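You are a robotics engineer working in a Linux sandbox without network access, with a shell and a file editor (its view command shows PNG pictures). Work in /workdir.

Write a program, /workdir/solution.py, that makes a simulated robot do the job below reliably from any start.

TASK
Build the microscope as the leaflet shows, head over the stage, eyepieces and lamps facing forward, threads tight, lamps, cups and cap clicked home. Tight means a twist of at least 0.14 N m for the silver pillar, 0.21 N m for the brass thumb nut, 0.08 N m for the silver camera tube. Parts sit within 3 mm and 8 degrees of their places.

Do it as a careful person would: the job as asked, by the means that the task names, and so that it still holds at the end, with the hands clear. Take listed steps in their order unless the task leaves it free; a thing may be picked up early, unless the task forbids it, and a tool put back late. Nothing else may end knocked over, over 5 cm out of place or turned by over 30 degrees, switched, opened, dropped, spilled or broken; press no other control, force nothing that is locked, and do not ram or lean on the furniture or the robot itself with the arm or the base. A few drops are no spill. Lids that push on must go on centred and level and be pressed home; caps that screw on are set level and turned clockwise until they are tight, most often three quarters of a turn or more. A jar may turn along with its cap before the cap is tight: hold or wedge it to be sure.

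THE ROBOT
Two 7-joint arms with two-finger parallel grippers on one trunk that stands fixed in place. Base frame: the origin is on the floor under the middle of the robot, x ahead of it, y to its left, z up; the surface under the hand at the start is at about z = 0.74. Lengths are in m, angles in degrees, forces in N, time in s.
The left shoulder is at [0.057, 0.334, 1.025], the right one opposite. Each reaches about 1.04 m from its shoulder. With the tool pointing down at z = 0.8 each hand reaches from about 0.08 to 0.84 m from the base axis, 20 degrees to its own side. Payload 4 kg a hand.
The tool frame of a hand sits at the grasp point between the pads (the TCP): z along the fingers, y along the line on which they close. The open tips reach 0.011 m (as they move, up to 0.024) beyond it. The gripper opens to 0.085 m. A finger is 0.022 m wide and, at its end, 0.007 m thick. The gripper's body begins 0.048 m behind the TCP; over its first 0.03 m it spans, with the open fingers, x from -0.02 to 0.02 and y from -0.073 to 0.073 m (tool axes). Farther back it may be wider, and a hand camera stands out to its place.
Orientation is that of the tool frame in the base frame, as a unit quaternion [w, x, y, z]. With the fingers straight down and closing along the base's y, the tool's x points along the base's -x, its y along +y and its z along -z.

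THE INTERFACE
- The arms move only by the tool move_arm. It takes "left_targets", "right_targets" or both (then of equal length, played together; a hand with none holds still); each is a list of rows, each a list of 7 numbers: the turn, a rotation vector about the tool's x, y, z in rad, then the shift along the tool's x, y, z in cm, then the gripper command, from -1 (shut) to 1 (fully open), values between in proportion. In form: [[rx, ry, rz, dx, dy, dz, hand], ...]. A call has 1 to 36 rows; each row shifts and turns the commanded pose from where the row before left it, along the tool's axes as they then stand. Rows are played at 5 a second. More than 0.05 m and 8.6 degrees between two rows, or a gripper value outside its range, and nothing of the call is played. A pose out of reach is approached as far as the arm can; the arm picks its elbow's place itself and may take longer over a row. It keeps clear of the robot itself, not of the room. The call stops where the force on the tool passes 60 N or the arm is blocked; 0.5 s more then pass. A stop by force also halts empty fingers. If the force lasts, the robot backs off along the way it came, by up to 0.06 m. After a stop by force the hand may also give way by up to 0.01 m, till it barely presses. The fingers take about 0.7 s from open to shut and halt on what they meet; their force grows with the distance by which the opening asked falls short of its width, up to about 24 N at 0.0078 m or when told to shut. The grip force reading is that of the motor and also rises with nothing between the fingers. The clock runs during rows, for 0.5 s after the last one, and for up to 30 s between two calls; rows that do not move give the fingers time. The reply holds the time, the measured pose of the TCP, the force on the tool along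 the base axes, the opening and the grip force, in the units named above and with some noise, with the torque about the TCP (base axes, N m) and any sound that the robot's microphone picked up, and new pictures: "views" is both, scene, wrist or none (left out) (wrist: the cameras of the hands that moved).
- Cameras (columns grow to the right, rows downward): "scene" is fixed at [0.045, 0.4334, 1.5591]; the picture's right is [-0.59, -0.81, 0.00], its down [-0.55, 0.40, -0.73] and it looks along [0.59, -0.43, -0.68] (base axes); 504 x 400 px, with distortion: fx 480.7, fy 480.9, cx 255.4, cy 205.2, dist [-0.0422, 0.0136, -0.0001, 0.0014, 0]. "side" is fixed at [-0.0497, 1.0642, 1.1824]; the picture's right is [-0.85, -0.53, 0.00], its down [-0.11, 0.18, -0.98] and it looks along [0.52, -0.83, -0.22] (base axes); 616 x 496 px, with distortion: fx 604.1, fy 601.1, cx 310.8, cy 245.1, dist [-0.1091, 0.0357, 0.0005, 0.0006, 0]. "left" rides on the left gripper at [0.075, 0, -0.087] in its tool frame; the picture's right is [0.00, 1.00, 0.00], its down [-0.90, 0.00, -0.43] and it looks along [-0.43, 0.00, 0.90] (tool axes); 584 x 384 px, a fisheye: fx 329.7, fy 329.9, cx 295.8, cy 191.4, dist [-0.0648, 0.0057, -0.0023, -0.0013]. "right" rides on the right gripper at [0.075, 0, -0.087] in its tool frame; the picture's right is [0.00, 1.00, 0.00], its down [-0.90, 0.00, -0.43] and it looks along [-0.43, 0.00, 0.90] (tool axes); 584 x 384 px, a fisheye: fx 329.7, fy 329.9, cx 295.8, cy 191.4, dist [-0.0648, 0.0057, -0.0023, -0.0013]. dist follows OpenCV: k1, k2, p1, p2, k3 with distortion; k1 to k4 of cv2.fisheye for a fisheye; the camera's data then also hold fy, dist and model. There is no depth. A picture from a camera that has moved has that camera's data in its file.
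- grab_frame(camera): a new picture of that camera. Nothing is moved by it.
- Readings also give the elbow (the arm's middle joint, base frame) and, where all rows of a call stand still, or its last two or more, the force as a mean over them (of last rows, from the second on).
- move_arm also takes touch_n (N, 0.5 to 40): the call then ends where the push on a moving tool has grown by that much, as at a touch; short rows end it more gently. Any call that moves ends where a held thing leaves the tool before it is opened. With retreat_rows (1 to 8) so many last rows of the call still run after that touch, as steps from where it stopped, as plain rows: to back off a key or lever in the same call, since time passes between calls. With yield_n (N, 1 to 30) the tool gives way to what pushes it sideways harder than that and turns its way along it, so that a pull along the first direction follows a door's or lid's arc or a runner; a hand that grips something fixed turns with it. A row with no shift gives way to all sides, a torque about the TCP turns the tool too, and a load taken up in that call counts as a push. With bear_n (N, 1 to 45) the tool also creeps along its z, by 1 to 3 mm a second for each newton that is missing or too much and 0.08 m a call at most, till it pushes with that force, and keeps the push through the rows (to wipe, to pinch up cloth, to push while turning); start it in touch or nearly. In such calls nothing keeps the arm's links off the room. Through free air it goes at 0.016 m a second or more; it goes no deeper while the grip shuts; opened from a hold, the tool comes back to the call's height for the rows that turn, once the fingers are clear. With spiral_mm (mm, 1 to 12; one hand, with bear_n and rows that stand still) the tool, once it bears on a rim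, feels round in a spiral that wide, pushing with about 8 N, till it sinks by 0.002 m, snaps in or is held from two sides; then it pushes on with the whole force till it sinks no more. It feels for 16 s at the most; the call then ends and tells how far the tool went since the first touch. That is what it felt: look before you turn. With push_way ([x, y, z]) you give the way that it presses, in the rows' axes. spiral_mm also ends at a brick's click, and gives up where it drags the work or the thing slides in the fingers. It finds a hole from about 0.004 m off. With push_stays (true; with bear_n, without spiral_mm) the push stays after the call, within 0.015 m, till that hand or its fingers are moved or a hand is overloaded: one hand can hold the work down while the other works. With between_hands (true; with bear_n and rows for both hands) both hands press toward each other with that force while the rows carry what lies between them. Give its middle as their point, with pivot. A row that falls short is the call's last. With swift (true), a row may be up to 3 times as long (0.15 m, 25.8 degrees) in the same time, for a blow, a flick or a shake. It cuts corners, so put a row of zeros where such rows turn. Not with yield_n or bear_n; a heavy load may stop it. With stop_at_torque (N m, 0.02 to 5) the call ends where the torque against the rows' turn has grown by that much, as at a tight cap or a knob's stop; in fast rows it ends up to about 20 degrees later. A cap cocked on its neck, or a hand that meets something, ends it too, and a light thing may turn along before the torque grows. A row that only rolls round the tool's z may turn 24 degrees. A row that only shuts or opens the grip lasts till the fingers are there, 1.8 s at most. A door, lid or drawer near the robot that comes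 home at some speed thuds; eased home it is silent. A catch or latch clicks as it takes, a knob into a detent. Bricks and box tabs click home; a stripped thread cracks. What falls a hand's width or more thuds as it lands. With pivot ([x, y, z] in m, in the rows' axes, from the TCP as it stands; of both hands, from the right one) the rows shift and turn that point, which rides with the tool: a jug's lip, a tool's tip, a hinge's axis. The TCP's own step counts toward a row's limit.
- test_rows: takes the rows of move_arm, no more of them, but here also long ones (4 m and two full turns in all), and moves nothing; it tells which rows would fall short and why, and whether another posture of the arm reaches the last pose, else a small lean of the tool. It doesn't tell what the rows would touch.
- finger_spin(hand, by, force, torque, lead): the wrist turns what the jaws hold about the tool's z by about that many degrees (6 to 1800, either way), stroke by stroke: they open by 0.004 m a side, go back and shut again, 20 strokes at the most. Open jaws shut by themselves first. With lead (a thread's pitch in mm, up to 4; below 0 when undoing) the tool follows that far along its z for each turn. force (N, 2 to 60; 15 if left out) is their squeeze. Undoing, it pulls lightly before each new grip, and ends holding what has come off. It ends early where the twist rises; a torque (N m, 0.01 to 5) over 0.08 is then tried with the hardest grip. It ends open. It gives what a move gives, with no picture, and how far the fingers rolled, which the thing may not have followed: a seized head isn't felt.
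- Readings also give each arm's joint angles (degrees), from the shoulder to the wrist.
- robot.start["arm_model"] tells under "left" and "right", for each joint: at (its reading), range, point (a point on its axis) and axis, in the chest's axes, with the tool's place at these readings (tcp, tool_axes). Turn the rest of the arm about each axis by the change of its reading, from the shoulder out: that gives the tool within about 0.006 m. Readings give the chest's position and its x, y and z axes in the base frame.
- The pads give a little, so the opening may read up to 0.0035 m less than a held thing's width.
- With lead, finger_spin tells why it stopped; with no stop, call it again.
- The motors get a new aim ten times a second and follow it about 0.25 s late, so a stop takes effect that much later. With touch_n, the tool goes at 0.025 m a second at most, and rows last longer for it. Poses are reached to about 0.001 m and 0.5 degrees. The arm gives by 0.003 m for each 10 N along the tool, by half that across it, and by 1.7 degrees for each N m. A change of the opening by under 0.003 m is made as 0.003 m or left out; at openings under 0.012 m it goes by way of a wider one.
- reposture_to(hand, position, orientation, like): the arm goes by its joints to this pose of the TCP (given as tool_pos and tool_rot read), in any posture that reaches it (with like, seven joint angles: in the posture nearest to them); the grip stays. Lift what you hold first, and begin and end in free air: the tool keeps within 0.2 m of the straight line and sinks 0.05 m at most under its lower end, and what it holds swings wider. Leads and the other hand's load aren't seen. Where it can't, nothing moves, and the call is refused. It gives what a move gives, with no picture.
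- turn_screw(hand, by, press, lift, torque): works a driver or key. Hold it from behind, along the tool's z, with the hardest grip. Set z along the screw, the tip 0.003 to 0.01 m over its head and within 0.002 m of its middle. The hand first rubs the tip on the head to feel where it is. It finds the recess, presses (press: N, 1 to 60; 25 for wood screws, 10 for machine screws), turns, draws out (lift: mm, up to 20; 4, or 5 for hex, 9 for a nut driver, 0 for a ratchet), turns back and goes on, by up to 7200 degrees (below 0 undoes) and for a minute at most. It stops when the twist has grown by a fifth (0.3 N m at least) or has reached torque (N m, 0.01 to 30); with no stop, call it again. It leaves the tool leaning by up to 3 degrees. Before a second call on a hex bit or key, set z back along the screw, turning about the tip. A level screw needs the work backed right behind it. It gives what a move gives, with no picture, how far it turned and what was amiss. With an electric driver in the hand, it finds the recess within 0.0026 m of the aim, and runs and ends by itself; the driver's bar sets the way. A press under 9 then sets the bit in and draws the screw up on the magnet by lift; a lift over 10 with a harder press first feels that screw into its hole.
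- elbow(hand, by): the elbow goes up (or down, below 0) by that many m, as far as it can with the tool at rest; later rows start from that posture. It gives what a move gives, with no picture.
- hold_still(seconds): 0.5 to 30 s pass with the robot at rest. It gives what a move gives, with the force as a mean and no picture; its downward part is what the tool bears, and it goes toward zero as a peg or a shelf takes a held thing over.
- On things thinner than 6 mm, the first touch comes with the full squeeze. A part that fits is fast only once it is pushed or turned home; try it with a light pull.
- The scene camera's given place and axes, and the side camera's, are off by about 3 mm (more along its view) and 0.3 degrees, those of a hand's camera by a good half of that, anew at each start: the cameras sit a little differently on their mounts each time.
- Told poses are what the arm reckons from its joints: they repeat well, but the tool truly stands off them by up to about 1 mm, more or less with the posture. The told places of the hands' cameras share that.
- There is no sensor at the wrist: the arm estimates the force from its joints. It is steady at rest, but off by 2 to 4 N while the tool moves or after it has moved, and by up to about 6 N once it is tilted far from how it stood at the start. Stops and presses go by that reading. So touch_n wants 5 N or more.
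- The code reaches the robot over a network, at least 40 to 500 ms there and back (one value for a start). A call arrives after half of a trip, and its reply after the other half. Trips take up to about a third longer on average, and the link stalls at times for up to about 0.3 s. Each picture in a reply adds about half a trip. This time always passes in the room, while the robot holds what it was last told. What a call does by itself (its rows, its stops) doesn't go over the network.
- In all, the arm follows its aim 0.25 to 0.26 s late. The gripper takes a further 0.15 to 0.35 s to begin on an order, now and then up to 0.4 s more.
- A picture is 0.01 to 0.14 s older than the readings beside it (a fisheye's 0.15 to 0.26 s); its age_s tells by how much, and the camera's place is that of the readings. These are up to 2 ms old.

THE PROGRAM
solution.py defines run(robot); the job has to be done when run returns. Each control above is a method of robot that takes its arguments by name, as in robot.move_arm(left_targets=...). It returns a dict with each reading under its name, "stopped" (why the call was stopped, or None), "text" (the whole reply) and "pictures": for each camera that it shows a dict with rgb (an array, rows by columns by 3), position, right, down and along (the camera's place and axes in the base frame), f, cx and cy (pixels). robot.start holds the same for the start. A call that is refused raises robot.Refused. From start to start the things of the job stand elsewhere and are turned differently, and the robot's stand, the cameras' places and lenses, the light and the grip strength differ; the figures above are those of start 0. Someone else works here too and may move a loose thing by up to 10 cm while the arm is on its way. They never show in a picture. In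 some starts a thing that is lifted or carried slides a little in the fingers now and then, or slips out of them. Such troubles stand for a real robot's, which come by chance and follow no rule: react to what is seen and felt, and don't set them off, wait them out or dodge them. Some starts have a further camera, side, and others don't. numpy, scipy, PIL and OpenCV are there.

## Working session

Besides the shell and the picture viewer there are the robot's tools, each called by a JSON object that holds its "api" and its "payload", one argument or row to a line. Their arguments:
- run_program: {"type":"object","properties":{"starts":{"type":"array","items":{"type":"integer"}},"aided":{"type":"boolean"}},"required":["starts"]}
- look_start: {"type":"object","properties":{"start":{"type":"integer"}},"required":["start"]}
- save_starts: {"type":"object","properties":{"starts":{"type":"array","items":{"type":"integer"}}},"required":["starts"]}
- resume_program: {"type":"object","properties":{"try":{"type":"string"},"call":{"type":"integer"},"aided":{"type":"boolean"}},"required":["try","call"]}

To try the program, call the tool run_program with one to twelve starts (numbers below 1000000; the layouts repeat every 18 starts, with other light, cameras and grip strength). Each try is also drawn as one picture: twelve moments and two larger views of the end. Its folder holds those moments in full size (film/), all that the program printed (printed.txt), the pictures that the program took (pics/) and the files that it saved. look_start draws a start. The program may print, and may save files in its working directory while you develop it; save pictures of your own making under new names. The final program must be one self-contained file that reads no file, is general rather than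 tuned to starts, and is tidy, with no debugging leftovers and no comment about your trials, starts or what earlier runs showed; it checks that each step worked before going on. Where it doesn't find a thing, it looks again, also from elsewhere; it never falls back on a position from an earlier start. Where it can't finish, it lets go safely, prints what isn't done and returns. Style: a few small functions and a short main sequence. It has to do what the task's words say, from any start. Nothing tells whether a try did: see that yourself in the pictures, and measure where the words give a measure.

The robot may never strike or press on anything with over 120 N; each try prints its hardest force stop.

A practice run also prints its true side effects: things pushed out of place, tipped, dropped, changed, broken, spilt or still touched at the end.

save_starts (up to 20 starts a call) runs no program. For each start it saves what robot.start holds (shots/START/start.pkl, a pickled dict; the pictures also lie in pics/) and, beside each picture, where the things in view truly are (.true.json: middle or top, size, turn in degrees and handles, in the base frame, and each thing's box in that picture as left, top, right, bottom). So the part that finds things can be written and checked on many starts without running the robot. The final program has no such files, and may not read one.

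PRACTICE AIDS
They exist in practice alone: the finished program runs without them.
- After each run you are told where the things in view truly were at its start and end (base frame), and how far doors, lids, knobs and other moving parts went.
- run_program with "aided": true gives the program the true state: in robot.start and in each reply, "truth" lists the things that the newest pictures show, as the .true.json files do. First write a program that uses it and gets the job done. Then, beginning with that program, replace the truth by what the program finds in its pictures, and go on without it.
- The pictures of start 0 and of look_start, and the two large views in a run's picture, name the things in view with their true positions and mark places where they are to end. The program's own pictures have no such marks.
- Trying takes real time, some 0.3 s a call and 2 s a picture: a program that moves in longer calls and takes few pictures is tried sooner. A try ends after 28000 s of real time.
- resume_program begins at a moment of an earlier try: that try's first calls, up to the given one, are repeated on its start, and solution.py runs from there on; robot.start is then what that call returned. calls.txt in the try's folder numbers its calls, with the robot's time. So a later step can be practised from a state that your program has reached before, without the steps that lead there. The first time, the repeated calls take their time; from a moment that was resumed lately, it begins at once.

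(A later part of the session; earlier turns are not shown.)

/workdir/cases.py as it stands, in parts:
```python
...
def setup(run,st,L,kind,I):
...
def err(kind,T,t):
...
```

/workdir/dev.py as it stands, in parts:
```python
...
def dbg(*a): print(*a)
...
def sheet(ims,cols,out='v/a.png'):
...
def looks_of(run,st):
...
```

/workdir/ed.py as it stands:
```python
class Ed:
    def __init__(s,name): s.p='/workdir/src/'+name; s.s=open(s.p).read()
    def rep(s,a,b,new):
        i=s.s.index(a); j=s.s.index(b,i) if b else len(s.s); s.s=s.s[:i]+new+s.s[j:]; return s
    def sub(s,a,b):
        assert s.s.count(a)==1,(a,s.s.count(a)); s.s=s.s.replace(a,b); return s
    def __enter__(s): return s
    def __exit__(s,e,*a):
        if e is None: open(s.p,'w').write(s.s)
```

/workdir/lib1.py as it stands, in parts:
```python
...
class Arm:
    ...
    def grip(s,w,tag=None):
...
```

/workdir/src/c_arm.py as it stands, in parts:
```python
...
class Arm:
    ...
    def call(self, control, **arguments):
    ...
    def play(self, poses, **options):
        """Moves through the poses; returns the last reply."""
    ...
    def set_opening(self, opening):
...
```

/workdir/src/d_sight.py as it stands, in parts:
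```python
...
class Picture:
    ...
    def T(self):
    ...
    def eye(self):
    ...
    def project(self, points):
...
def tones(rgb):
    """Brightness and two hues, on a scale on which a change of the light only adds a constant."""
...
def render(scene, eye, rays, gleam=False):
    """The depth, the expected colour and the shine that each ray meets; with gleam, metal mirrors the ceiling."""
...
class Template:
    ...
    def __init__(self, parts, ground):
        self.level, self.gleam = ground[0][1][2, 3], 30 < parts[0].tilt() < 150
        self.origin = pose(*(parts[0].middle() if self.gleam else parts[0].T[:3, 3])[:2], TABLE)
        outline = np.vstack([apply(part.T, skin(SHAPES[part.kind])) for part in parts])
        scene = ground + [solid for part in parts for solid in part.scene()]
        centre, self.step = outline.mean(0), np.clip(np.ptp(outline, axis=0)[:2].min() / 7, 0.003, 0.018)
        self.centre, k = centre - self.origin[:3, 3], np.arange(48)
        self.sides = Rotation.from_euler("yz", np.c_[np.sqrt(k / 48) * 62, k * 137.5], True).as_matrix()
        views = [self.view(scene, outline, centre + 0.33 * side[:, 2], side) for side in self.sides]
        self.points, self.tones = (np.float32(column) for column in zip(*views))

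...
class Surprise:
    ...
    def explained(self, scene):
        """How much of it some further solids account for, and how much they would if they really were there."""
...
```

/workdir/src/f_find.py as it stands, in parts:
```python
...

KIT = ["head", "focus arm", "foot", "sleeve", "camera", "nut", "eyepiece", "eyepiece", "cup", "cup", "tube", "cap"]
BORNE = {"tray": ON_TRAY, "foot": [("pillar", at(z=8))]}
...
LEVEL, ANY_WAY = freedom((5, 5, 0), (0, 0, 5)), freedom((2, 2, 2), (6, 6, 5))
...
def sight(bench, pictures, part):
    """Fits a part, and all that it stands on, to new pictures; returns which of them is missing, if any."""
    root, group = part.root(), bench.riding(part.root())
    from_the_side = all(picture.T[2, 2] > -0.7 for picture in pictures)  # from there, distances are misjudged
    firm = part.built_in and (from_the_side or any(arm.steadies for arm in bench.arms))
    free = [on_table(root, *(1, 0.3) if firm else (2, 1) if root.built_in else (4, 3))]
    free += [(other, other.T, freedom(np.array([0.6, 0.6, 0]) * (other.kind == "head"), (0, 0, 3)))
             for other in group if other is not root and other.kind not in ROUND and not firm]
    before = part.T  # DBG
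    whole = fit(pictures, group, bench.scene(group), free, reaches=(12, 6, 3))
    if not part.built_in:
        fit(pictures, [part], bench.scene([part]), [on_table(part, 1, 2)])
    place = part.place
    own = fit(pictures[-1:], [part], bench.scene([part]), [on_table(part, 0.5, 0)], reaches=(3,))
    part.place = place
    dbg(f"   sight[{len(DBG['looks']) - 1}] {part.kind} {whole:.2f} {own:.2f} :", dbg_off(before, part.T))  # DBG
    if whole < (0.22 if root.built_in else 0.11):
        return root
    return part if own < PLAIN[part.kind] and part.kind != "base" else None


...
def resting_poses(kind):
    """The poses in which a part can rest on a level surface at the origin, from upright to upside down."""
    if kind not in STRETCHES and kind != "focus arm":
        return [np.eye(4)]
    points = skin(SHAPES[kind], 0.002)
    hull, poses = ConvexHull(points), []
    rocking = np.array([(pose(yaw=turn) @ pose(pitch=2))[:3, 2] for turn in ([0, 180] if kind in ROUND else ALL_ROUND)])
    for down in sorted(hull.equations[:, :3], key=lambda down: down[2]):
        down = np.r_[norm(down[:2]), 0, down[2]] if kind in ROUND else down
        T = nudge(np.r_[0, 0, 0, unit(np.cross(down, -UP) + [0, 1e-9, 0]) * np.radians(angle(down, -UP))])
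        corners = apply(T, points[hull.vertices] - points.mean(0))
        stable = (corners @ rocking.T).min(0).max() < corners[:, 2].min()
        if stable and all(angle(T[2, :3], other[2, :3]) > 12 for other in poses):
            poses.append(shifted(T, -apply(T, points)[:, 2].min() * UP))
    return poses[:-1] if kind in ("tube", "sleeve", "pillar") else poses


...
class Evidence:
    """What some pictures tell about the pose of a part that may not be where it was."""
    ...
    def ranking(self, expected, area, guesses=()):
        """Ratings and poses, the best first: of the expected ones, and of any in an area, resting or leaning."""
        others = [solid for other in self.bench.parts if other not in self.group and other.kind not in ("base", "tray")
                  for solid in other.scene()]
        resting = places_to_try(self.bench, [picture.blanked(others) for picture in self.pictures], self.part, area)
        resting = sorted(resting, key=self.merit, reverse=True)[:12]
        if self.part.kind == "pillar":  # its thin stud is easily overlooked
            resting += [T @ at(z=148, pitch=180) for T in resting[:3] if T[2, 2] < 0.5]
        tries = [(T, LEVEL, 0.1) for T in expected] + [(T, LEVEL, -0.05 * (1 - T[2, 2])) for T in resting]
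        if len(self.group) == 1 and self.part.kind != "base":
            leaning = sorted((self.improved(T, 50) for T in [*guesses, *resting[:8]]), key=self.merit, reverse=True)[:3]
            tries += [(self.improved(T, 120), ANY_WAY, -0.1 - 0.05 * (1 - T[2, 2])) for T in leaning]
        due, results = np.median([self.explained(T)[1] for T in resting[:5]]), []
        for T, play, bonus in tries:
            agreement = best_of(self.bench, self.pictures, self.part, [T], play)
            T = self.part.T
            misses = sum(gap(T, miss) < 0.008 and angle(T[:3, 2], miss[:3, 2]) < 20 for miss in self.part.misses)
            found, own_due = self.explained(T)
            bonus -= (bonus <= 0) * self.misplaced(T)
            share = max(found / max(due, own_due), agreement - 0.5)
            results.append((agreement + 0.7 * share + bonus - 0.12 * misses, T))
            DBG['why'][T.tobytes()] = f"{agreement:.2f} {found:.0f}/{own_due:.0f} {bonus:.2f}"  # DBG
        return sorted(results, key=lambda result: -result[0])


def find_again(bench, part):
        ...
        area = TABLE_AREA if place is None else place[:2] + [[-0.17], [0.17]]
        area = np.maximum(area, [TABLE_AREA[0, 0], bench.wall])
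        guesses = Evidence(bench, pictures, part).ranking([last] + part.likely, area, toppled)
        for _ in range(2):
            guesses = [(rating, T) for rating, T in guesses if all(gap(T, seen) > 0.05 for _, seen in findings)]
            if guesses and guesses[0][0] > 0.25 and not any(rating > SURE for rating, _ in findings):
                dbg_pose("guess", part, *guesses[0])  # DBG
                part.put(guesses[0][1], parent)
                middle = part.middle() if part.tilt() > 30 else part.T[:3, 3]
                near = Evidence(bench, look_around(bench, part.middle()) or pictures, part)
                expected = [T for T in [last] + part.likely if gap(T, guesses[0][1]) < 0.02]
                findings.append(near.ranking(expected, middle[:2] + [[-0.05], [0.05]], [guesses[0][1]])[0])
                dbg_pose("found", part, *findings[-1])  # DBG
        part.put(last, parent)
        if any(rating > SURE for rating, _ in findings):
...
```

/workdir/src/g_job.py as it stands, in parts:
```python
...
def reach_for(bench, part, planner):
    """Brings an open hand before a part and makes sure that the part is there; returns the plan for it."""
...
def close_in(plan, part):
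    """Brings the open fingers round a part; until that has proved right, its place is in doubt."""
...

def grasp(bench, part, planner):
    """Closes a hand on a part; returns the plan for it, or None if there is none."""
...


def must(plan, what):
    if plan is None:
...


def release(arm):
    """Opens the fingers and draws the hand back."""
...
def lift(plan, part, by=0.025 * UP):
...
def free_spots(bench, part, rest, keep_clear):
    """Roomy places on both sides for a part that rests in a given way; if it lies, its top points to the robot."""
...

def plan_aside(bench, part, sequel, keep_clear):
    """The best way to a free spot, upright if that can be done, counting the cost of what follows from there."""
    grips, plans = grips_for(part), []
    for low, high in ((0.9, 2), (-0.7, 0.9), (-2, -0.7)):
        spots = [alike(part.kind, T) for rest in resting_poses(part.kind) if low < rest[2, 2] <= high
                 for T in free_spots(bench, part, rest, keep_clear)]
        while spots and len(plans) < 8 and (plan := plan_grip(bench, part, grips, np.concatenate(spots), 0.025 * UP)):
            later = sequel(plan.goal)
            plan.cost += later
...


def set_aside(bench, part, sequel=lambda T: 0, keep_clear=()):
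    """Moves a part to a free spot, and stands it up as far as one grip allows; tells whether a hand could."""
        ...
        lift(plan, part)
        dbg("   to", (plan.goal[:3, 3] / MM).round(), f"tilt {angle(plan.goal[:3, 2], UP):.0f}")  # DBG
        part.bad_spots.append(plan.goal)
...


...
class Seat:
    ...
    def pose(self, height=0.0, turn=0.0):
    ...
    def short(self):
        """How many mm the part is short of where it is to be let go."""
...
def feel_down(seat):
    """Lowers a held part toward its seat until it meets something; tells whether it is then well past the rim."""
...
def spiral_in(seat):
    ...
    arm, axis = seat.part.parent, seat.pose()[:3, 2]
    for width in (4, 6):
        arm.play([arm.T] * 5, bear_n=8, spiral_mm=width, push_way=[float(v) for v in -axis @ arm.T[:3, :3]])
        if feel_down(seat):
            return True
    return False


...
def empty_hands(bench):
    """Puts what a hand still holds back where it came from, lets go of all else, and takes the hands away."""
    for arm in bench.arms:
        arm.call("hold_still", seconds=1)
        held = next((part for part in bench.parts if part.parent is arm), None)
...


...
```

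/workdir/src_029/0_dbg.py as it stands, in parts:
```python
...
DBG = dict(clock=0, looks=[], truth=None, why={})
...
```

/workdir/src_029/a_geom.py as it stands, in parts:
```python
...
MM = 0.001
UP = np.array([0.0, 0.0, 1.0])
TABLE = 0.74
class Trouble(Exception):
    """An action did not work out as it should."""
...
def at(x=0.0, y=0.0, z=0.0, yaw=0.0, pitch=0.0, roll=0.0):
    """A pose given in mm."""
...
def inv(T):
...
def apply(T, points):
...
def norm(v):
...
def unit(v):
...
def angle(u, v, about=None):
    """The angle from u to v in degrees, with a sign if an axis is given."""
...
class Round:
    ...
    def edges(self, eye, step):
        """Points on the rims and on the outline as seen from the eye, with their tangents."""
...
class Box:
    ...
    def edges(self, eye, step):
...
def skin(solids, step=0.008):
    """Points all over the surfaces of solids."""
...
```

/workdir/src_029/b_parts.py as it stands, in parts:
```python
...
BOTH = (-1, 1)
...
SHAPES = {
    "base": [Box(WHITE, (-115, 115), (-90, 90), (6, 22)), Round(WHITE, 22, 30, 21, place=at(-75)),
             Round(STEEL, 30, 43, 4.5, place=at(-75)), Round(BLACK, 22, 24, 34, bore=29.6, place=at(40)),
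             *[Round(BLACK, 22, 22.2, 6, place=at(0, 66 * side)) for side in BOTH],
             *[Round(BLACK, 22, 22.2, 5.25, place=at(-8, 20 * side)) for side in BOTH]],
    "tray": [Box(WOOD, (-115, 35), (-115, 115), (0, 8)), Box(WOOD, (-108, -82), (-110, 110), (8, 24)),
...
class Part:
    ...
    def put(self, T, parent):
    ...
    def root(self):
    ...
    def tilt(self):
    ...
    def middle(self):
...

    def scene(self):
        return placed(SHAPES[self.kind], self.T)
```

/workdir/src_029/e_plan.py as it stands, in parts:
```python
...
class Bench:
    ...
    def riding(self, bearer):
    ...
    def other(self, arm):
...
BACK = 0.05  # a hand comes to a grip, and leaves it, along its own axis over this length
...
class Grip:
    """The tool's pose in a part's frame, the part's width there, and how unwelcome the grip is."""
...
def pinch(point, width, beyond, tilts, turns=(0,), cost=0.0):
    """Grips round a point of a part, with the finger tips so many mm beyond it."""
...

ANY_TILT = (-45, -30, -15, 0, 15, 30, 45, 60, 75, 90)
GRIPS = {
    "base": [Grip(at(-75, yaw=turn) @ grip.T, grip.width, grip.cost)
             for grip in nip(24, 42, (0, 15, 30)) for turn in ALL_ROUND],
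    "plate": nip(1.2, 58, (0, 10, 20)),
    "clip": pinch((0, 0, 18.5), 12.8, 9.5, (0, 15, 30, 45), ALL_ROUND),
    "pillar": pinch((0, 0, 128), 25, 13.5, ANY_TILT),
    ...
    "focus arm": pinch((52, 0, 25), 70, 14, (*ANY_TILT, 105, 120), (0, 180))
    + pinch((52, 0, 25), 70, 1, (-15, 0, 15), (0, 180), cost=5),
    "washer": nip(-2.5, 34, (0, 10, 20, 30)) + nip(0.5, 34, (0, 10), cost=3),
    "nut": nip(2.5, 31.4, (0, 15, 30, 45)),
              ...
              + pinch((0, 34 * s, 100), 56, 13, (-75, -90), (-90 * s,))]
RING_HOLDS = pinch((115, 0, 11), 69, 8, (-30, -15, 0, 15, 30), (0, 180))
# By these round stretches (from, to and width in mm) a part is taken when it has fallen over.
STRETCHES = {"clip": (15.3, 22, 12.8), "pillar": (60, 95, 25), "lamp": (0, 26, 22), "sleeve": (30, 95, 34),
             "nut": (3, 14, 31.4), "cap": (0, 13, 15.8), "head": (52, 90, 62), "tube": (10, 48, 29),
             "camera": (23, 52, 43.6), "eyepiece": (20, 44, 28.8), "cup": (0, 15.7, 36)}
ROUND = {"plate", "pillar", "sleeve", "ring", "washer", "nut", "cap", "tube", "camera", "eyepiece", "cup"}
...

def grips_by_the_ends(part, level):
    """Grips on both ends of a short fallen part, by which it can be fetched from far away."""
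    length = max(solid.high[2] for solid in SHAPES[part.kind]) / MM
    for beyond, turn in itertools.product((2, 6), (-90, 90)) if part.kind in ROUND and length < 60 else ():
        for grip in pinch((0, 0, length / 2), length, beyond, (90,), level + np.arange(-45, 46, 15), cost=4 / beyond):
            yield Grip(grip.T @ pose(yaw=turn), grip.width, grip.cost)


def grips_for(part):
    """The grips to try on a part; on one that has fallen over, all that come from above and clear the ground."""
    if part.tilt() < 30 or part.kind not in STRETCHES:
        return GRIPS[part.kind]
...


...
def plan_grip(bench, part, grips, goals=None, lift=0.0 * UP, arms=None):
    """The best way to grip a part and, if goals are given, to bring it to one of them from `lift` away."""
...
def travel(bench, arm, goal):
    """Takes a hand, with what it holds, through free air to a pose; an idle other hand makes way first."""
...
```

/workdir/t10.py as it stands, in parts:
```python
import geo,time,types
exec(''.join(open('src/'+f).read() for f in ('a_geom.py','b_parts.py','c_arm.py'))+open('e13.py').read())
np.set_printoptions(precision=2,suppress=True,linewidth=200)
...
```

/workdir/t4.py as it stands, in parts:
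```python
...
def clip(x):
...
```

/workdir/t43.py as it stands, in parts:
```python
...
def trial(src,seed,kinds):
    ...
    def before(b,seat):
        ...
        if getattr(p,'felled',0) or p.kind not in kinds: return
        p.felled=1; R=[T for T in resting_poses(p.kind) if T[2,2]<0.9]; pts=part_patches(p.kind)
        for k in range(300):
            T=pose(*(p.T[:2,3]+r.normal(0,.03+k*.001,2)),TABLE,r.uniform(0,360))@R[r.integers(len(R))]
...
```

```bash
cd /workdir && python3 - <<'E'
from ed import Ed
with Ed('d_sight.py') as e:
    e.sub("self.origin = pose(*(parts[0].middle() if self.gleam else parts[0].T[:3, 3])[:2], TABLE)","self.origin = pose(*parts[0].foothold(), TABLE)")
with Ed('b_parts.py') as e:
    e.sub('''    def scene(self):
''','''    def foothold(self):
        """Where on the table the part is: by its origin while it stands, else by its middle."""
        return (self.middle() if self.tilt() > 30 else self.T[:3, 3])[:2]

    def scene(self):
''')
with Ed('f_find.py') as e:
    e.sub('''                middle = part.middle() if part.tilt() > 30 else part.T[:3, 3]
''','''                nearby = part.foothold() + [[-0.05], [0.05]]
''')
    e.sub("near.ranking(expected, middle[:2] + [[-0.05], [0.05]], [guesses[0][1]])","near.ranking(expected, nearby, [guesses[0][1]])")
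    e.sub('''    firm = part.built_in and (from_the_side or any(arm.steadies for arm in bench.arms))
''','''    held = part.built_in and any(arm.steadies for arm in bench.arms)
    firm = held or part.built_in and from_the_side
''')
    e.sub('''    if whole < (0.22 if root.built_in else 0.11):''','''    if whole < (0.22 if root.built_in else 0.11) and not held:''')
with Ed('e_plan.py') as e:
    e.sub('''ANY_TILT = (''','''def crosswise(grips):
    """The same grips with the hand rolled a quarter turn either way."""
    return [Grip(grip.T @ pose(yaw=90 * side), grip.width, grip.cost) for grip in grips for side in BOTH]


ANY_TILT = (''')
    e.sub('''    + pinch((52, 0, 25), 70, 1, (-15, 0, 15), (0, 180), cost=5),''','''    + pinch((52, 0, 25), 70, 1, (-15, 0, 15), (0, 180), cost=5)
    + crosswise(pinch((48, 0, 24.5), 47, 4, (90,), [s * turn for turn in range(45, 136, 15) for s in BOTH], cost=8)),''')
    e.rep('''    for beyond, turn in itertools.product((2, 6), (-90, 90))''','''

def grips_for''','''    for beyond in (2, 6) if part.kind in ROUND and length < 60 else ():
        yield from crosswise(pinch((0, 0, length / 2), length, beyond, (90,), level + np.arange(-45, 46, 15), 4 / beyond))
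''')
with Ed('g_job.py') as e:
    e.sub('''    for width in (4, 6):
        arm.play([arm.T] * 5, bear_n=8, spiral_mm=width, push_way=[float(v) for v in -axis @ arm.T[:3, :3]])
        if feel_down(seat):
            return True
    return False
''','''    for attempt, width in enumerate((4, 6, 4, 4)):
        before = seat.short()
        arm.play([arm.T] * 5, bear_n=8, spiral_mm=width, push_way=[float(v) for v in -axis @ arm.T[:3, :3]])
        if feel_down(seat):
            return True
        if attempt and seat.short() > before - 5:
            break
    return False
''')
E
export OMP_NUM_THREADS=1 OPENBLAS_NUM_THREADS=1
cat > t50.py <<'E'
from cases import *
run,st=29,132; L=looks_of(run,st); I=list(range(62,86))
b,part,pics,t,origin=setup(run,st,L,'focus arm',I)
G=next(T for k,T,_,_ in L[80]['parts'] if k=='focus arm'); part.put(G,None)
for P in (pics[18:21],pics[21:24]):
    part.put(G,None)
    R=Evidence(b,P,part).ranking([],part.foothold()+[[-.05],[.05]],[G]); print([(round(float(r),2),err('focus arm',T,None),DBG['why'][T.tobytes()]) for r,T in R[:4]])
print([ (round(angle(T[:3,2],UP))) for T in resting_poses('focus arm')])
E
python3 t50.py > v/o2.txt & python3 t43.py 6/1/focus_arm 6/2/focus_arm 6/3/focus_arm 0/4/focus_arm 1/5/focus_arm 2/6/focus_arm 3/7/focus_arm 5/8/focus_arm 7/9/focus_arm 8/10/focus_arm; wait; cat v/o2.txt
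```

```text
== 6 
  focus arm 90 at [650.  39.] az -128 room 28 >90 >90 >90 LOST no hand can take the focus arm where it is
== 6 
  focus arm 54 at [696.  50.] az 164 room 53 ok 1s
== 6 
  focus arm 89 at [626.   8.] az 83 room 47 >54 ok 15s
== 0 
  focus arm 178 at [527. 180.] az -37 room 49 >178 >178 >178 LOST no hand can take the focus arm where it is
== 1 
  focus arm 89 at [574.  43.] az 96 room 30 ok 1s
== 2 
  focus arm 89 at [704. 268.] az -45 room 14 >54 ok 10s
== 3 
  focus arm 178 at [634. 209.] az -109 room 17 >178 >178 >178 LOST no hand can take the focus arm where it is
== 5 
  focus arm 90 at [618. 236.] az -22 room 14 >90 >90 >90 LOST no hand can take the focus arm where it is
== 7 
  focus arm 90 at [602.  40.] az 37 room 62 >90 >90 >90 LOST no hand can take the focus arm where it is
== 8 
  focus arm 54 at [606.  71.] az -112 room 11 >54 ok 6s
[(0.53, 'tilt 178 at [411. 169. 791.]', '0.52 995/6007 -0.10'), (0.49, 'tilt 0 at [412. 169. 740.]', '0.40 686/5643 -0.00'), (0.46, 'tilt 179 at [411. 169. 790.]', '0.55 997/5990 -0.20'), (0.46, 'tilt 179 at [411. 169. 790.]', '0.55 992/5997 -0.20')]
[(0.53, 'tilt 178 at [411. 169. 791.]', '0.51 1012/6007 -0.10'), (0.49, 'tilt 0 at [412. 169. 740.]', '0.40 690/5673 -0.00'), (0.45, 'tilt 179 at [411. 169. 790.]', '0.54 989/6022 -0.20'), (0.45, 'tilt 179 at [411. 169. 790.]', '0.54 989/6022 -0.20')]
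[0, 54, 54, 89, 89, 90, 178]
```

```bash
cd /workdir && export OMP_NUM_THREADS=1 OPENBLAS_NUM_THREADS=1; python3 - <<'E'
from dev import *
for k in list(STRETCHES)+['focus arm']:
    print(k,[(round(angle(T[:3,2],UP)),T[2,:2].round(1).tolist()) for T in resting_poses(k)])
E
sed -i 's/R=\[T for T in resting_poses(p.kind) if T\[2,2\]<0.9\]/R=[T for T in resting_poses(p.kind) if T[2,2]<float(__import__("os").environ.get("Z",0.9))]/; s/        for k in range(300):/        if not R: return\n        for k in range(300):/' t43.py
Z=-0.5 timeout 550 python3 t43.py 0/1/nut,cap,head,camera,eyepiece,cup,lamp,clip > v/o1.txt 2>&1 & Z=-0.5 timeout 550 python3 t43.py 5/2/nut,cap,head,camera,eyepiece,cup,lamp,clip > v/o2.txt 2>&1; wait; cat v/o1.txt v/o2.txt
```

```text
clip [(23, [-0.4, 0.0]), (84, [1.0, -0.0]), (84, [-0.0, -1.0]), (84, [-0.0, 1.0]), (147, [-0.3, 0.4]), (147, [-0.3, -0.4]), (157, [-0.4, 0.2]), (157, [-0.4, -0.2])]
pillar [(0, [0.0, 0.0]), (90, [-1.0, 0.0])]
lamp [(76, [-1.0, 0.1]), (76, [-1.0, -0.1]), (77, [-0.9, -0.4]), (77, [-0.9, 0.4]), (80, [-0.7, 0.7]), (80, [-0.7, -0.7]), (90, [-0.1, -1.0]), (90, [-0.1, 1.0]), (96, [0.4, -0.9]), (96, [0.4, 0.9]), (100, [0.7, -0.7]), (100, [0.7, 0.7]), (101, [1.0, 0.0])]
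sleeve [(0, [0.0, 0.0]), (90, [-1.0, 0.0])]
nut [(0, [0.0, 0.0]), (90, [-1.0, 0.0]), (180, [-0.0, 0.0])]
cap [(0, [0.0, 0.0]), (90, [-1.0, 0.0]), (180, [-0.0, 0.0])]
head [(0, [0.0, 0.0]), (75, [-0.0, 1.0]), (75, [-0.0, -1.0]), (80, [-1.0, 0.0]), (90, [1.0, 0.0]), (145, [-0.6, 0.0])]
tube [(0, [0.0, 0.0]), (90, [-1.0, 0.0])]
camera [(0, [0.0, 0.0]), (61, [-0.9, 0.0]), (90, [-1.0, 0.0]), (180, [-0.0, 0.0])]
eyepiece [(0, [0.0, 0.0]), (89, [-1.0, 0.0]), (180, [-0.0, 0.0])]
cup [(0, [0.0, 0.0]), (75, [-1.0, 0.0]), (180, [-0.0, 0.0])]
focus arm [(0, [0.0, 0.0]), (54, [0.1, -0.8]), (54, [0.1, 0.8]), (89, [-0.0, -1.0]), (89, [-0.0, 1.0]), (90, [1.0, 0.0]), (178, [-0.0, 0.0])]
== 0 
  clip 157 at [ 724. -132.] az -34 room 11 >157 >157 >157 LOST no hand can take the clip where it is 
  clip 147 at [ 792. -194.] az 6 room 15 >147 >147 >147 LOST no hand can take the clip where it is ok 1s ok 3s 
  nut 180 at [ 577. -382.] az 64 room 67 >180 >180 >180 LOST no hand can take the nut where it is 
  cap 180 at [ 427. -214.] az 94 room 41 >90 ok 51s 
  head 145 at [613. 272.] az -132 room 100 >0 ok 13s 
  camera 180 at [ 500. -325.] az -125 room 72 >90 ok 84s 
  eyepiece 180 at [420. 166.] az -132 room 97 >89 ok 105s 
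  eyepiece 180 at [ 561. -152.] az -164 room 18 >89 ok 133s 
  cup 180 at [ 365. -344.] az 88 room 100 >75 ok 44s 
  cup 180 at [ 608. -497.] az 93 room 89 >75 ok 28s
```

```bash
cd /workdir && export OMP_NUM_THREADS=1 OPENBLAS_NUM_THREADS=1; cat > t51.py <<'E'
from cases import *
run,st=29,132; L=looks_of(run,st); I=list(range(62,86))
b,part,pics,t,origin=setup(run,st,L,'focus arm',I)
G=next(T for k,T,_,_ in L[80]['parts'] if k=='focus arm'); part.put(G,None); ims=[]
c=part.middle()
for p in pics[18:21]+pics[23:24]:
        E=Evidence(b,[p],part); print('  ',round(norm(p.eye-c),3),E.explained(G).round(0))
        s=E.surprises[0]; depth,colour,shine=render(part.scene(),s.eye,s.rays,True); on=(depth<s.depth+0.002)
        for lo,hi in ((0,80),(80,130),(130,190),(190,300)):
            m=on&(colour[:,0]>lo)&(colour[:,0]<=hi)
            if m.sum(): print('     n',m.sum(),'known',s.known[m].mean(0),'seen',(s.rest+s.known)[m].mean(0),'sd',(s.rest+s.known)[m].std(0),'model',tones(colour[m]).mean(0))
        u,v=p.project(c[None])[0].astype(int); r=150
        uu,vv=np.meshgrid(np.arange(u-r,u+r),np.arange(v-r,v+r)); g=np.stack([uu,vv],-1).reshape(-1,1,2).astype(float)
        flat=cv2.fisheye.undistortPoints((g-p.centre)/p.focus,np.eye(3),p.dist); rays=unit(np.c_[flat[:,0],np.ones(len(flat))])@p.T[:3,:3].T
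        col=render(b.scene(),p.eye,rays,True)[1].reshape(2*r,2*r,3)
        raw=cv2.copyMakeBorder(p.raw,r,r,r,r,0)[v:v+2*r,u:u+2*r]
        ims.append(np.vstack([raw,np.nan_to_num(col).clip(0,255).astype(np.uint8)])[:,:,::-1])
sheet(ims,4)
E
python3 t51.py
```

```text
   0.205 [ 525. 2217.]
     n 308 known [5.01 0.   0.  ] seen [4.33 0.02 0.01] sd [0.28 0.03 0.02] model [4.18 0.03 0.  ]
     n 192 known [5.01 0.   0.  ] seen [4.75 0.02 0.01] sd [0.18 0.02 0.01] model [4.77 0.06 0.01]
     n 762 known [5.01 0.   0.  ] seen [5.18 0.03 0.01] sd [0.15 0.02 0.  ] model [5.38 0.06 0.01]
   0.205 [ 194. 1675.]
     n 222 known [5.01 0.   0.  ] seen [ 4.21 -0.   -0.  ] sd [0.29 0.02 0.01] model [ 4.17  0.03 -0.  ]
     n 81 known [5.01 0.   0.  ] seen [4.84 0.01 0.01] sd [0.18 0.01 0.01] model [4.77 0.06 0.01]
     n 631 known [5.01 0.   0.  ] seen [5.15 0.03 0.01] sd [0.13 0.01 0.  ] model [5.38 0.06 0.01]
   0.206 [ 276. 2155.]
     n 291 known [5.01 0.   0.  ] seen [4.44 0.02 0.  ] sd [0.35 0.03 0.01] model [4.17 0.04 0.  ]
     n 186 known [5.01 0.   0.  ] seen [4.88 0.02 0.01] sd [0.18 0.02 0.  ] model [4.77 0.06 0.01]
     n 754 known [5.01 0.   0.  ] seen [5.21 0.03 0.01] sd [0.12 0.02 0.  ] model [5.38 0.06 0.01]
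   0.205 [ 253. 2171.]
     n 296 known [5.01 0.   0.  ] seen [4.44 0.02 0.  ] sd [0.36 0.03 0.01] model [4.17 0.04 0.  ]
     n 190 known [5.01 0.   0.  ] seen [4.89 0.02 0.01] sd [0.19 0.01 0.  ] model [4.77 0.06 0.01]
     n 753 known [5.01 0.   0.  ] seen [5.21 0.03 0.01] sd [0.12 0.02 0.  ] model [5.38 0.06 0.01]
```

View /workdir/v/a.png

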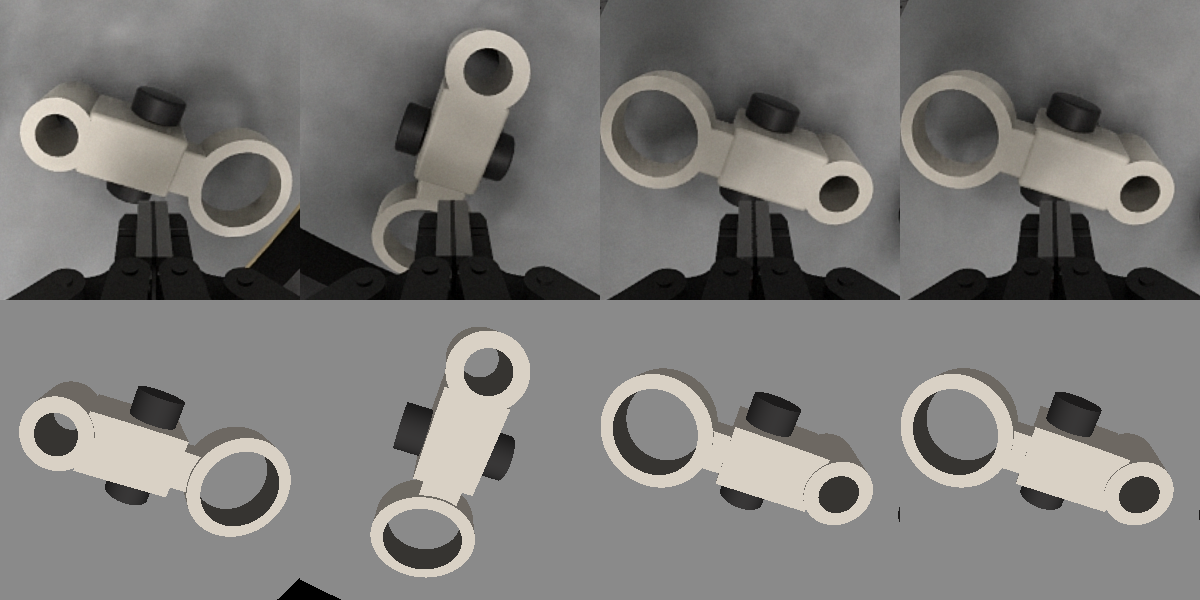

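```bash
cd /workdir && python3 - <<'E'
from ed import Ed
with Ed('f_find.py') as e:
    e.sub('''        tries = [(T, LEVEL, 0.1) for T in expected] + [(T, LEVEL, -0.05 * (1 - T[2, 2])) for T in resting]
''','''        doubt = 0.05 * (self.part.kind != "focus arm")  # small things that stand may seem to be upside down
        tries = [(T, LEVEL, 0.1) for T in expected] + [(T, LEVEL, -doubt * (1 - T[2, 2])) for T in resting]
''')
    e.sub("-0.1 - 0.05 * (1 - T[2, 2])","-0.1 - doubt * (1 - T[2, 2])")
    e.sub("pose(pitch=2))[:3, 2]","pose(pitch=ROCK))[:3, 2]")
with Ed('e_plan.py') as e:
    e.sub('''RING_HOLDS =''','''KNOB_TOPS, KNOB_BOTTOMS = (pinch((52, 0, 25), 70, -3.5, (tilt,), (0, 180), -tilt / 20) for tilt in (0, 180))
RING_HOLDS =''')
    e.sub('''def grips_by_the_ends(part, level):
    """Grips on both ends of a short fallen part, by which it can be fetched from far away."""
    length = max(solid.high[2] for solid in SHAPES[part.kind]) / MM
    for beyond in (2, 6) if part.kind in ROUND and length < 60 else ():
        yield from crosswise(pinch((0, 0, length / 2), length, beyond, (90,), level + np.arange(-45, 46, 15), 4 / beyond))
''','''def grips_by_the_ends(part, level):
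    """Grips on a short, round fallen part: on its lower end, or on both ends to fetch it from far away."""
    length, turns = max(solid.high[2] for solid in SHAPES[part.kind]) / MM, level + np.arange(-45, 46, 15)
    if part.kind in ROUND and length < 60:
        for beyond in (2, 6):
            yield from crosswise(pinch((0, 0, length / 2), length, beyond, (90,), turns, 4 / beyond))
        if length < 20:
            yield from (Grip(at(z=length, pitch=180) @ grip.T, grip.width, grip.cost) for grip in GRIPS[part.kind])
''')
with Ed('g_job.py') as e:
    e.rep('''def grasp(bench, part, planner):''','''def must(''','''def take_hold(plan, part):
    close_in(plan, part)
    plan.arm.set_opening(0.0)
    dbg(f"   grasp w {plan.arm.width / MM:.1f} of {plan.grip.width / MM:.1f} F {plan.arm.force}")  # DBG
    if not -0.008 < plan.arm.width - plan.grip.width < 0.003:
        raise Trouble(f"the fingers did not close on the {part.kind} as they should")
    plan.arm.held_width, part.in_doubt, part.misses = plan.arm.width, False, []


def grasp(bench, part, planner):
    """Closes a hand on a part; returns the plan for it, or None if there is none."""
    plan = reach_for(bench, part, planner)
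    if plan is not None:
        take_hold(plan, part)
    return plan


''')
    e.sub('''def plan_aside(bench, part, sequel, keep_clear):''','''def plan_aside(bench, part, grips, sequel, keep_clear, arms=None):''')
    e.sub('''    grips, plans = grips_for(part), []
    for low, high in''','''    plans = []
    for low, high in''')
    e.sub('''        while spots and len(plans) < 8 and (plan := plan_grip(bench, part, grips, np.concatenate(spots), 0.025 * UP)):
''','''        while spots and len(plans) < 8:
            plan = plan_grip(bench, part, grips, np.concatenate(spots), 0.025 * UP, arms)
            if plan is None:
                break
''')
    e.rep('''def set_aside(''','''        dbg("   to"''','''def pass_across(bench, part):
    """Has one hand hold up the focus arm that lies on its back, and the other take it from its top."""
    aloft = np.array([pose(x, 0, 1.1, roll=90 * side) @ at(yaw=turn) @ at(-52, 0, -25)
                      for x in (0.5, 0.58) for side in BOTH for turn in range(0, 360, 45)])
    giving = grasp(bench, part, lambda: plan_grip(bench, part, KNOB_BOTTOMS, aloft))
    if giving is None:
        return None
    giver, taker = giving.arm, bench.other(giving.arm)
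    lift(giving, part)
    travel(bench, giver, giving.goal @ giving.grip.T)
    giver.steadies, taker.opening = True, giving.grip.opening
    taking = must(plan_grip(bench, part, KNOB_TOPS, arms=[taker]), "take over the focus arm")
    travel(bench, taker, part.T @ taking.grip.T @ pose(z=-BACK))
    take_hold(taking, part)
    part.put(taker.T @ inv(taking.grip.T), taker)
    part.likely = free_spots(bench, part, np.eye(4), ())[:1]
    release(giver)
    taker.steadies = True
    travel(bench, giver, giver.rest)
    taker.steadies = False
    return taking


def set_aside(bench, part, sequel=lambda T: 0, keep_clear=()):
    """Moves a part to a free spot, and stands it up as far as one grip allows; tells whether a hand could."""
    dbg("set aside", part.kind)  # DBG
    if part.kind == "focus arm" and part.tilt() > 150:
        plan = pass_across(bench, part)
        plan = plan and must(plan_aside(bench, part, [plan.grip], sequel, keep_clear, [plan.arm]), "set it down")
    elif plan := grasp(bench, part, lambda: plan_aside(bench, part, grips_for(part), sequel, keep_clear)):
        lift(plan, part)
    if plan is not None:
''')
    e.sub('''    for arm in bench.arms:
        arm.call("hold_still", seconds=1)''','''    for arm in sorted(bench.arms, key=lambda arm: bool(bench.riding(arm))):
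        arm.call("hold_still", seconds=1)''')
E
python3 - <<'E'
import dev; from dev import *
for r in (2,3,4):
    dev.ROCK=r; resting_poses.cache_clear(); print(r)
    for k in ('clip','lamp','head','camera','cup','cap','nut','focus arm'):
        print('  ',k,[round(angle(T[:3,2],UP)) for T in resting_poses(k)])
E
```

```text
2
   clip [23, 84, 84, 84, 147, 147, 157, 157]
   lamp [76, 76, 77, 77, 80, 80, 90, 90, 96, 96, 100, 100, 101]
   head [0, 75, 75, 80, 90, 145]
   camera [0, 61, 90, 180]
   cup [0, 75, 180]
   cap [0, 90, 180]
   nut [0, 90, 180]
   focus arm [0, 54, 54, 89, 89, 90, 178]
3
   clip [23, 84, 84, 84, 147, 147, 157, 157]
   lamp [76, 76, 77, 77, 80, 80, 90, 90, 96, 96, 100, 100, 101]
   head [0, 75, 75, 80, 90, 145]
   camera [0, 61, 89, 180]
   cup [0, 75, 180]
   cap [0, 90, 180]
   nut [0, 90, 180]
   focus arm [0, 54, 54, 89, 89, 90, 178]
4
   clip [23, 84, 84, 84, 147, 147, 157, 157]
   lamp [76, 76, 77, 77, 80, 80, 90, 90, 96, 96, 100, 100, 101]
   head [0, 75, 75, 80, 90, 145]
   camera [0, 61, 89, 180]
   cup [0, 74, 180]
   cap [0, 90, 180]
   nut [0, 88, 180]
   focus arm [0, 54, 54, 88, 88, 90, 177]
```

```bash
cd /workdir && python3 - <<'E'
import dev; from dev import *
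for r in (6,7):
    dev.ROCK=r; resting_poses.cache_clear(); print(r)
    for k in list(STRETCHES)+['focus arm']:
        print('  ',k,[round(angle(T[:3,2],UP)) for T in resting_poses(k)])
E
```

```text
6
   clip [23, 84, 84, 84, 157, 157]
   pillar [0]
   lamp [76, 76, 77, 77, 80, 80, 90, 90, 96, 96, 100, 100, 101]
   sleeve [0, 87]
   nut [0, 86, 180]
   cap [0, 90, 180]
   head [0, 75, 75, 80, 90, 145]
   tube [0, 88]
   camera [0, 89, 178]
   eyepiece [0, 89, 180]
   cup [0, 74, 180]
   focus arm [0, 54, 54, 87, 87, 177]
7
   clip [23, 80, 80, 84, 157, 157]
   pillar [0]
   lamp [76, 76, 77, 77, 80, 80, 90, 90, 96, 96, 100, 100, 101]
   sleeve [0, 86]
   nut [0, 85, 180]
   cap [0, 90, 180]
   head [0, 75, 75, 79, 90, 145]
   tube [0, 88]
   camera [0, 89, 178]
   eyepiece [0, 89, 180]
   cup [0, 74, 180]
   focus arm [0, 54, 54, 87, 87, 176]
```

```bash
cd /workdir && python3 - <<'E'
from ed import Ed
with Ed('f_find.py') as e:
    e.sub("pose(pitch=ROCK))[:3, 2]","pose(pitch=2))[:3, 2]")
    e.sub('''    points = skin(SHAPES[kind], 0.002)
    hull, poses = ConvexHull(points), []
''','''    points = np.vstack([apply(solid.place, solid.edges(UP, 0.001)[:, :3]) for solid in SHAPES[kind]])
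    hull, middle, poses = ConvexHull(points), skin(SHAPES[kind], 0.002).mean(0), []
''')
    e.sub("points[hull.vertices] - points.mean(0))","points[hull.vertices] - middle)")
E
python3 - <<'E'
import dev; from dev import *
for k in list(STRETCHES)+['focus arm']:
        print('  ',k,[(round(angle(T[:3,2],UP)),T[2,:2].round(1).tolist()) if k=='clip' else round(angle(T[:3,2],UP)) for T in resting_poses(k)])
E
export OMP_NUM_THREADS=1 OPENBLAS_NUM_THREADS=1
Z=-0.5 timeout 550 python3 t43.py 0/4/focus_arm 3/7/focus_arm 6/1/focus_arm 5/8/focus_arm 0/1/nut 5/3/nut > v/o1.txt 2>&1 & Z=-0.5 timeout 550 python3 t43.py 1/4/focus_arm 2/7/focus_arm 7/1/focus_arm 8/8/focus_arm 10/1/focus_arm 6/3/nut  > v/o2.txt 2>&1; wait; cat v/o1.txt v/o2.txt
```

```text
   clip [(23, [-0.4, 0.0]), (27, [-0.4, 0.3]), (27, [-0.4, -0.3]), (84, [-0.0, -1.0]), (84, [-0.0, 1.0]), (143, [-0.3, -0.5]), (143, [-0.3, 0.5]), (153, [-0.3, 0.3]), (153, [-0.3, -0.3]), (159, [-0.4, 0.0])]
   pillar [0, 90]
   lamp [76, 76, 76, 77, 77, 79, 79, 92, 92, 95, 95, 99, 99, 99, 99, 99]
   sleeve [0, 90]
   nut [0, 90, 180]
   cap [0, 90, 134, 180]
   head [0, 71, 71, 71, 71, 75, 75, 80, 90, 145]
   tube [0, 90]
   camera [0, 65, 90, 180]
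   eyepiece [0, 90, 180]
   cup [0, 81, 180]
   focus arm [0, 54, 54, 89, 89, 178]
== 0 
  focus arm 178 at [527. 180.] az -9 room 92 >0 ok 15s
== 3 
  focus arm 178 at [634. 209.] az -81 room 46 >0 ok 2s
== 6 
  focus arm 178 at [600.  43.] az 152 room 11 >0 ok 37s
== 5 
  focus arm 178 at [719. 294.] az -67 room 36 >0 ok 3s
== 0 
  nut 180 at [ 574. -371.] az 52 room 67 >90 ok 19s
== 5 
  nut 180 at [ 675. -392.] az -72 room 52 >90 ok 16s
== 1 
  focus arm 178 at [578.  77.] az -9 room 43 >0 ok 5s
== 2 
  focus arm 178 at [633. 233.] az -46 room 25 >0 ok 29s
== 7 
  focus arm 178 at [586.  61.] az 152 room 14 >0 ok 10s
== 8 
  focus arm 178 at [548.  84.] az 39 room 14 >0 ok 22s
== 10 
  focus arm 178 at [645. 242.] az -162 room 19 >0 ok 2s
== 6 
  nut 180 at [ 783. -148.] az 156 room 47 >90 ok 24s
```

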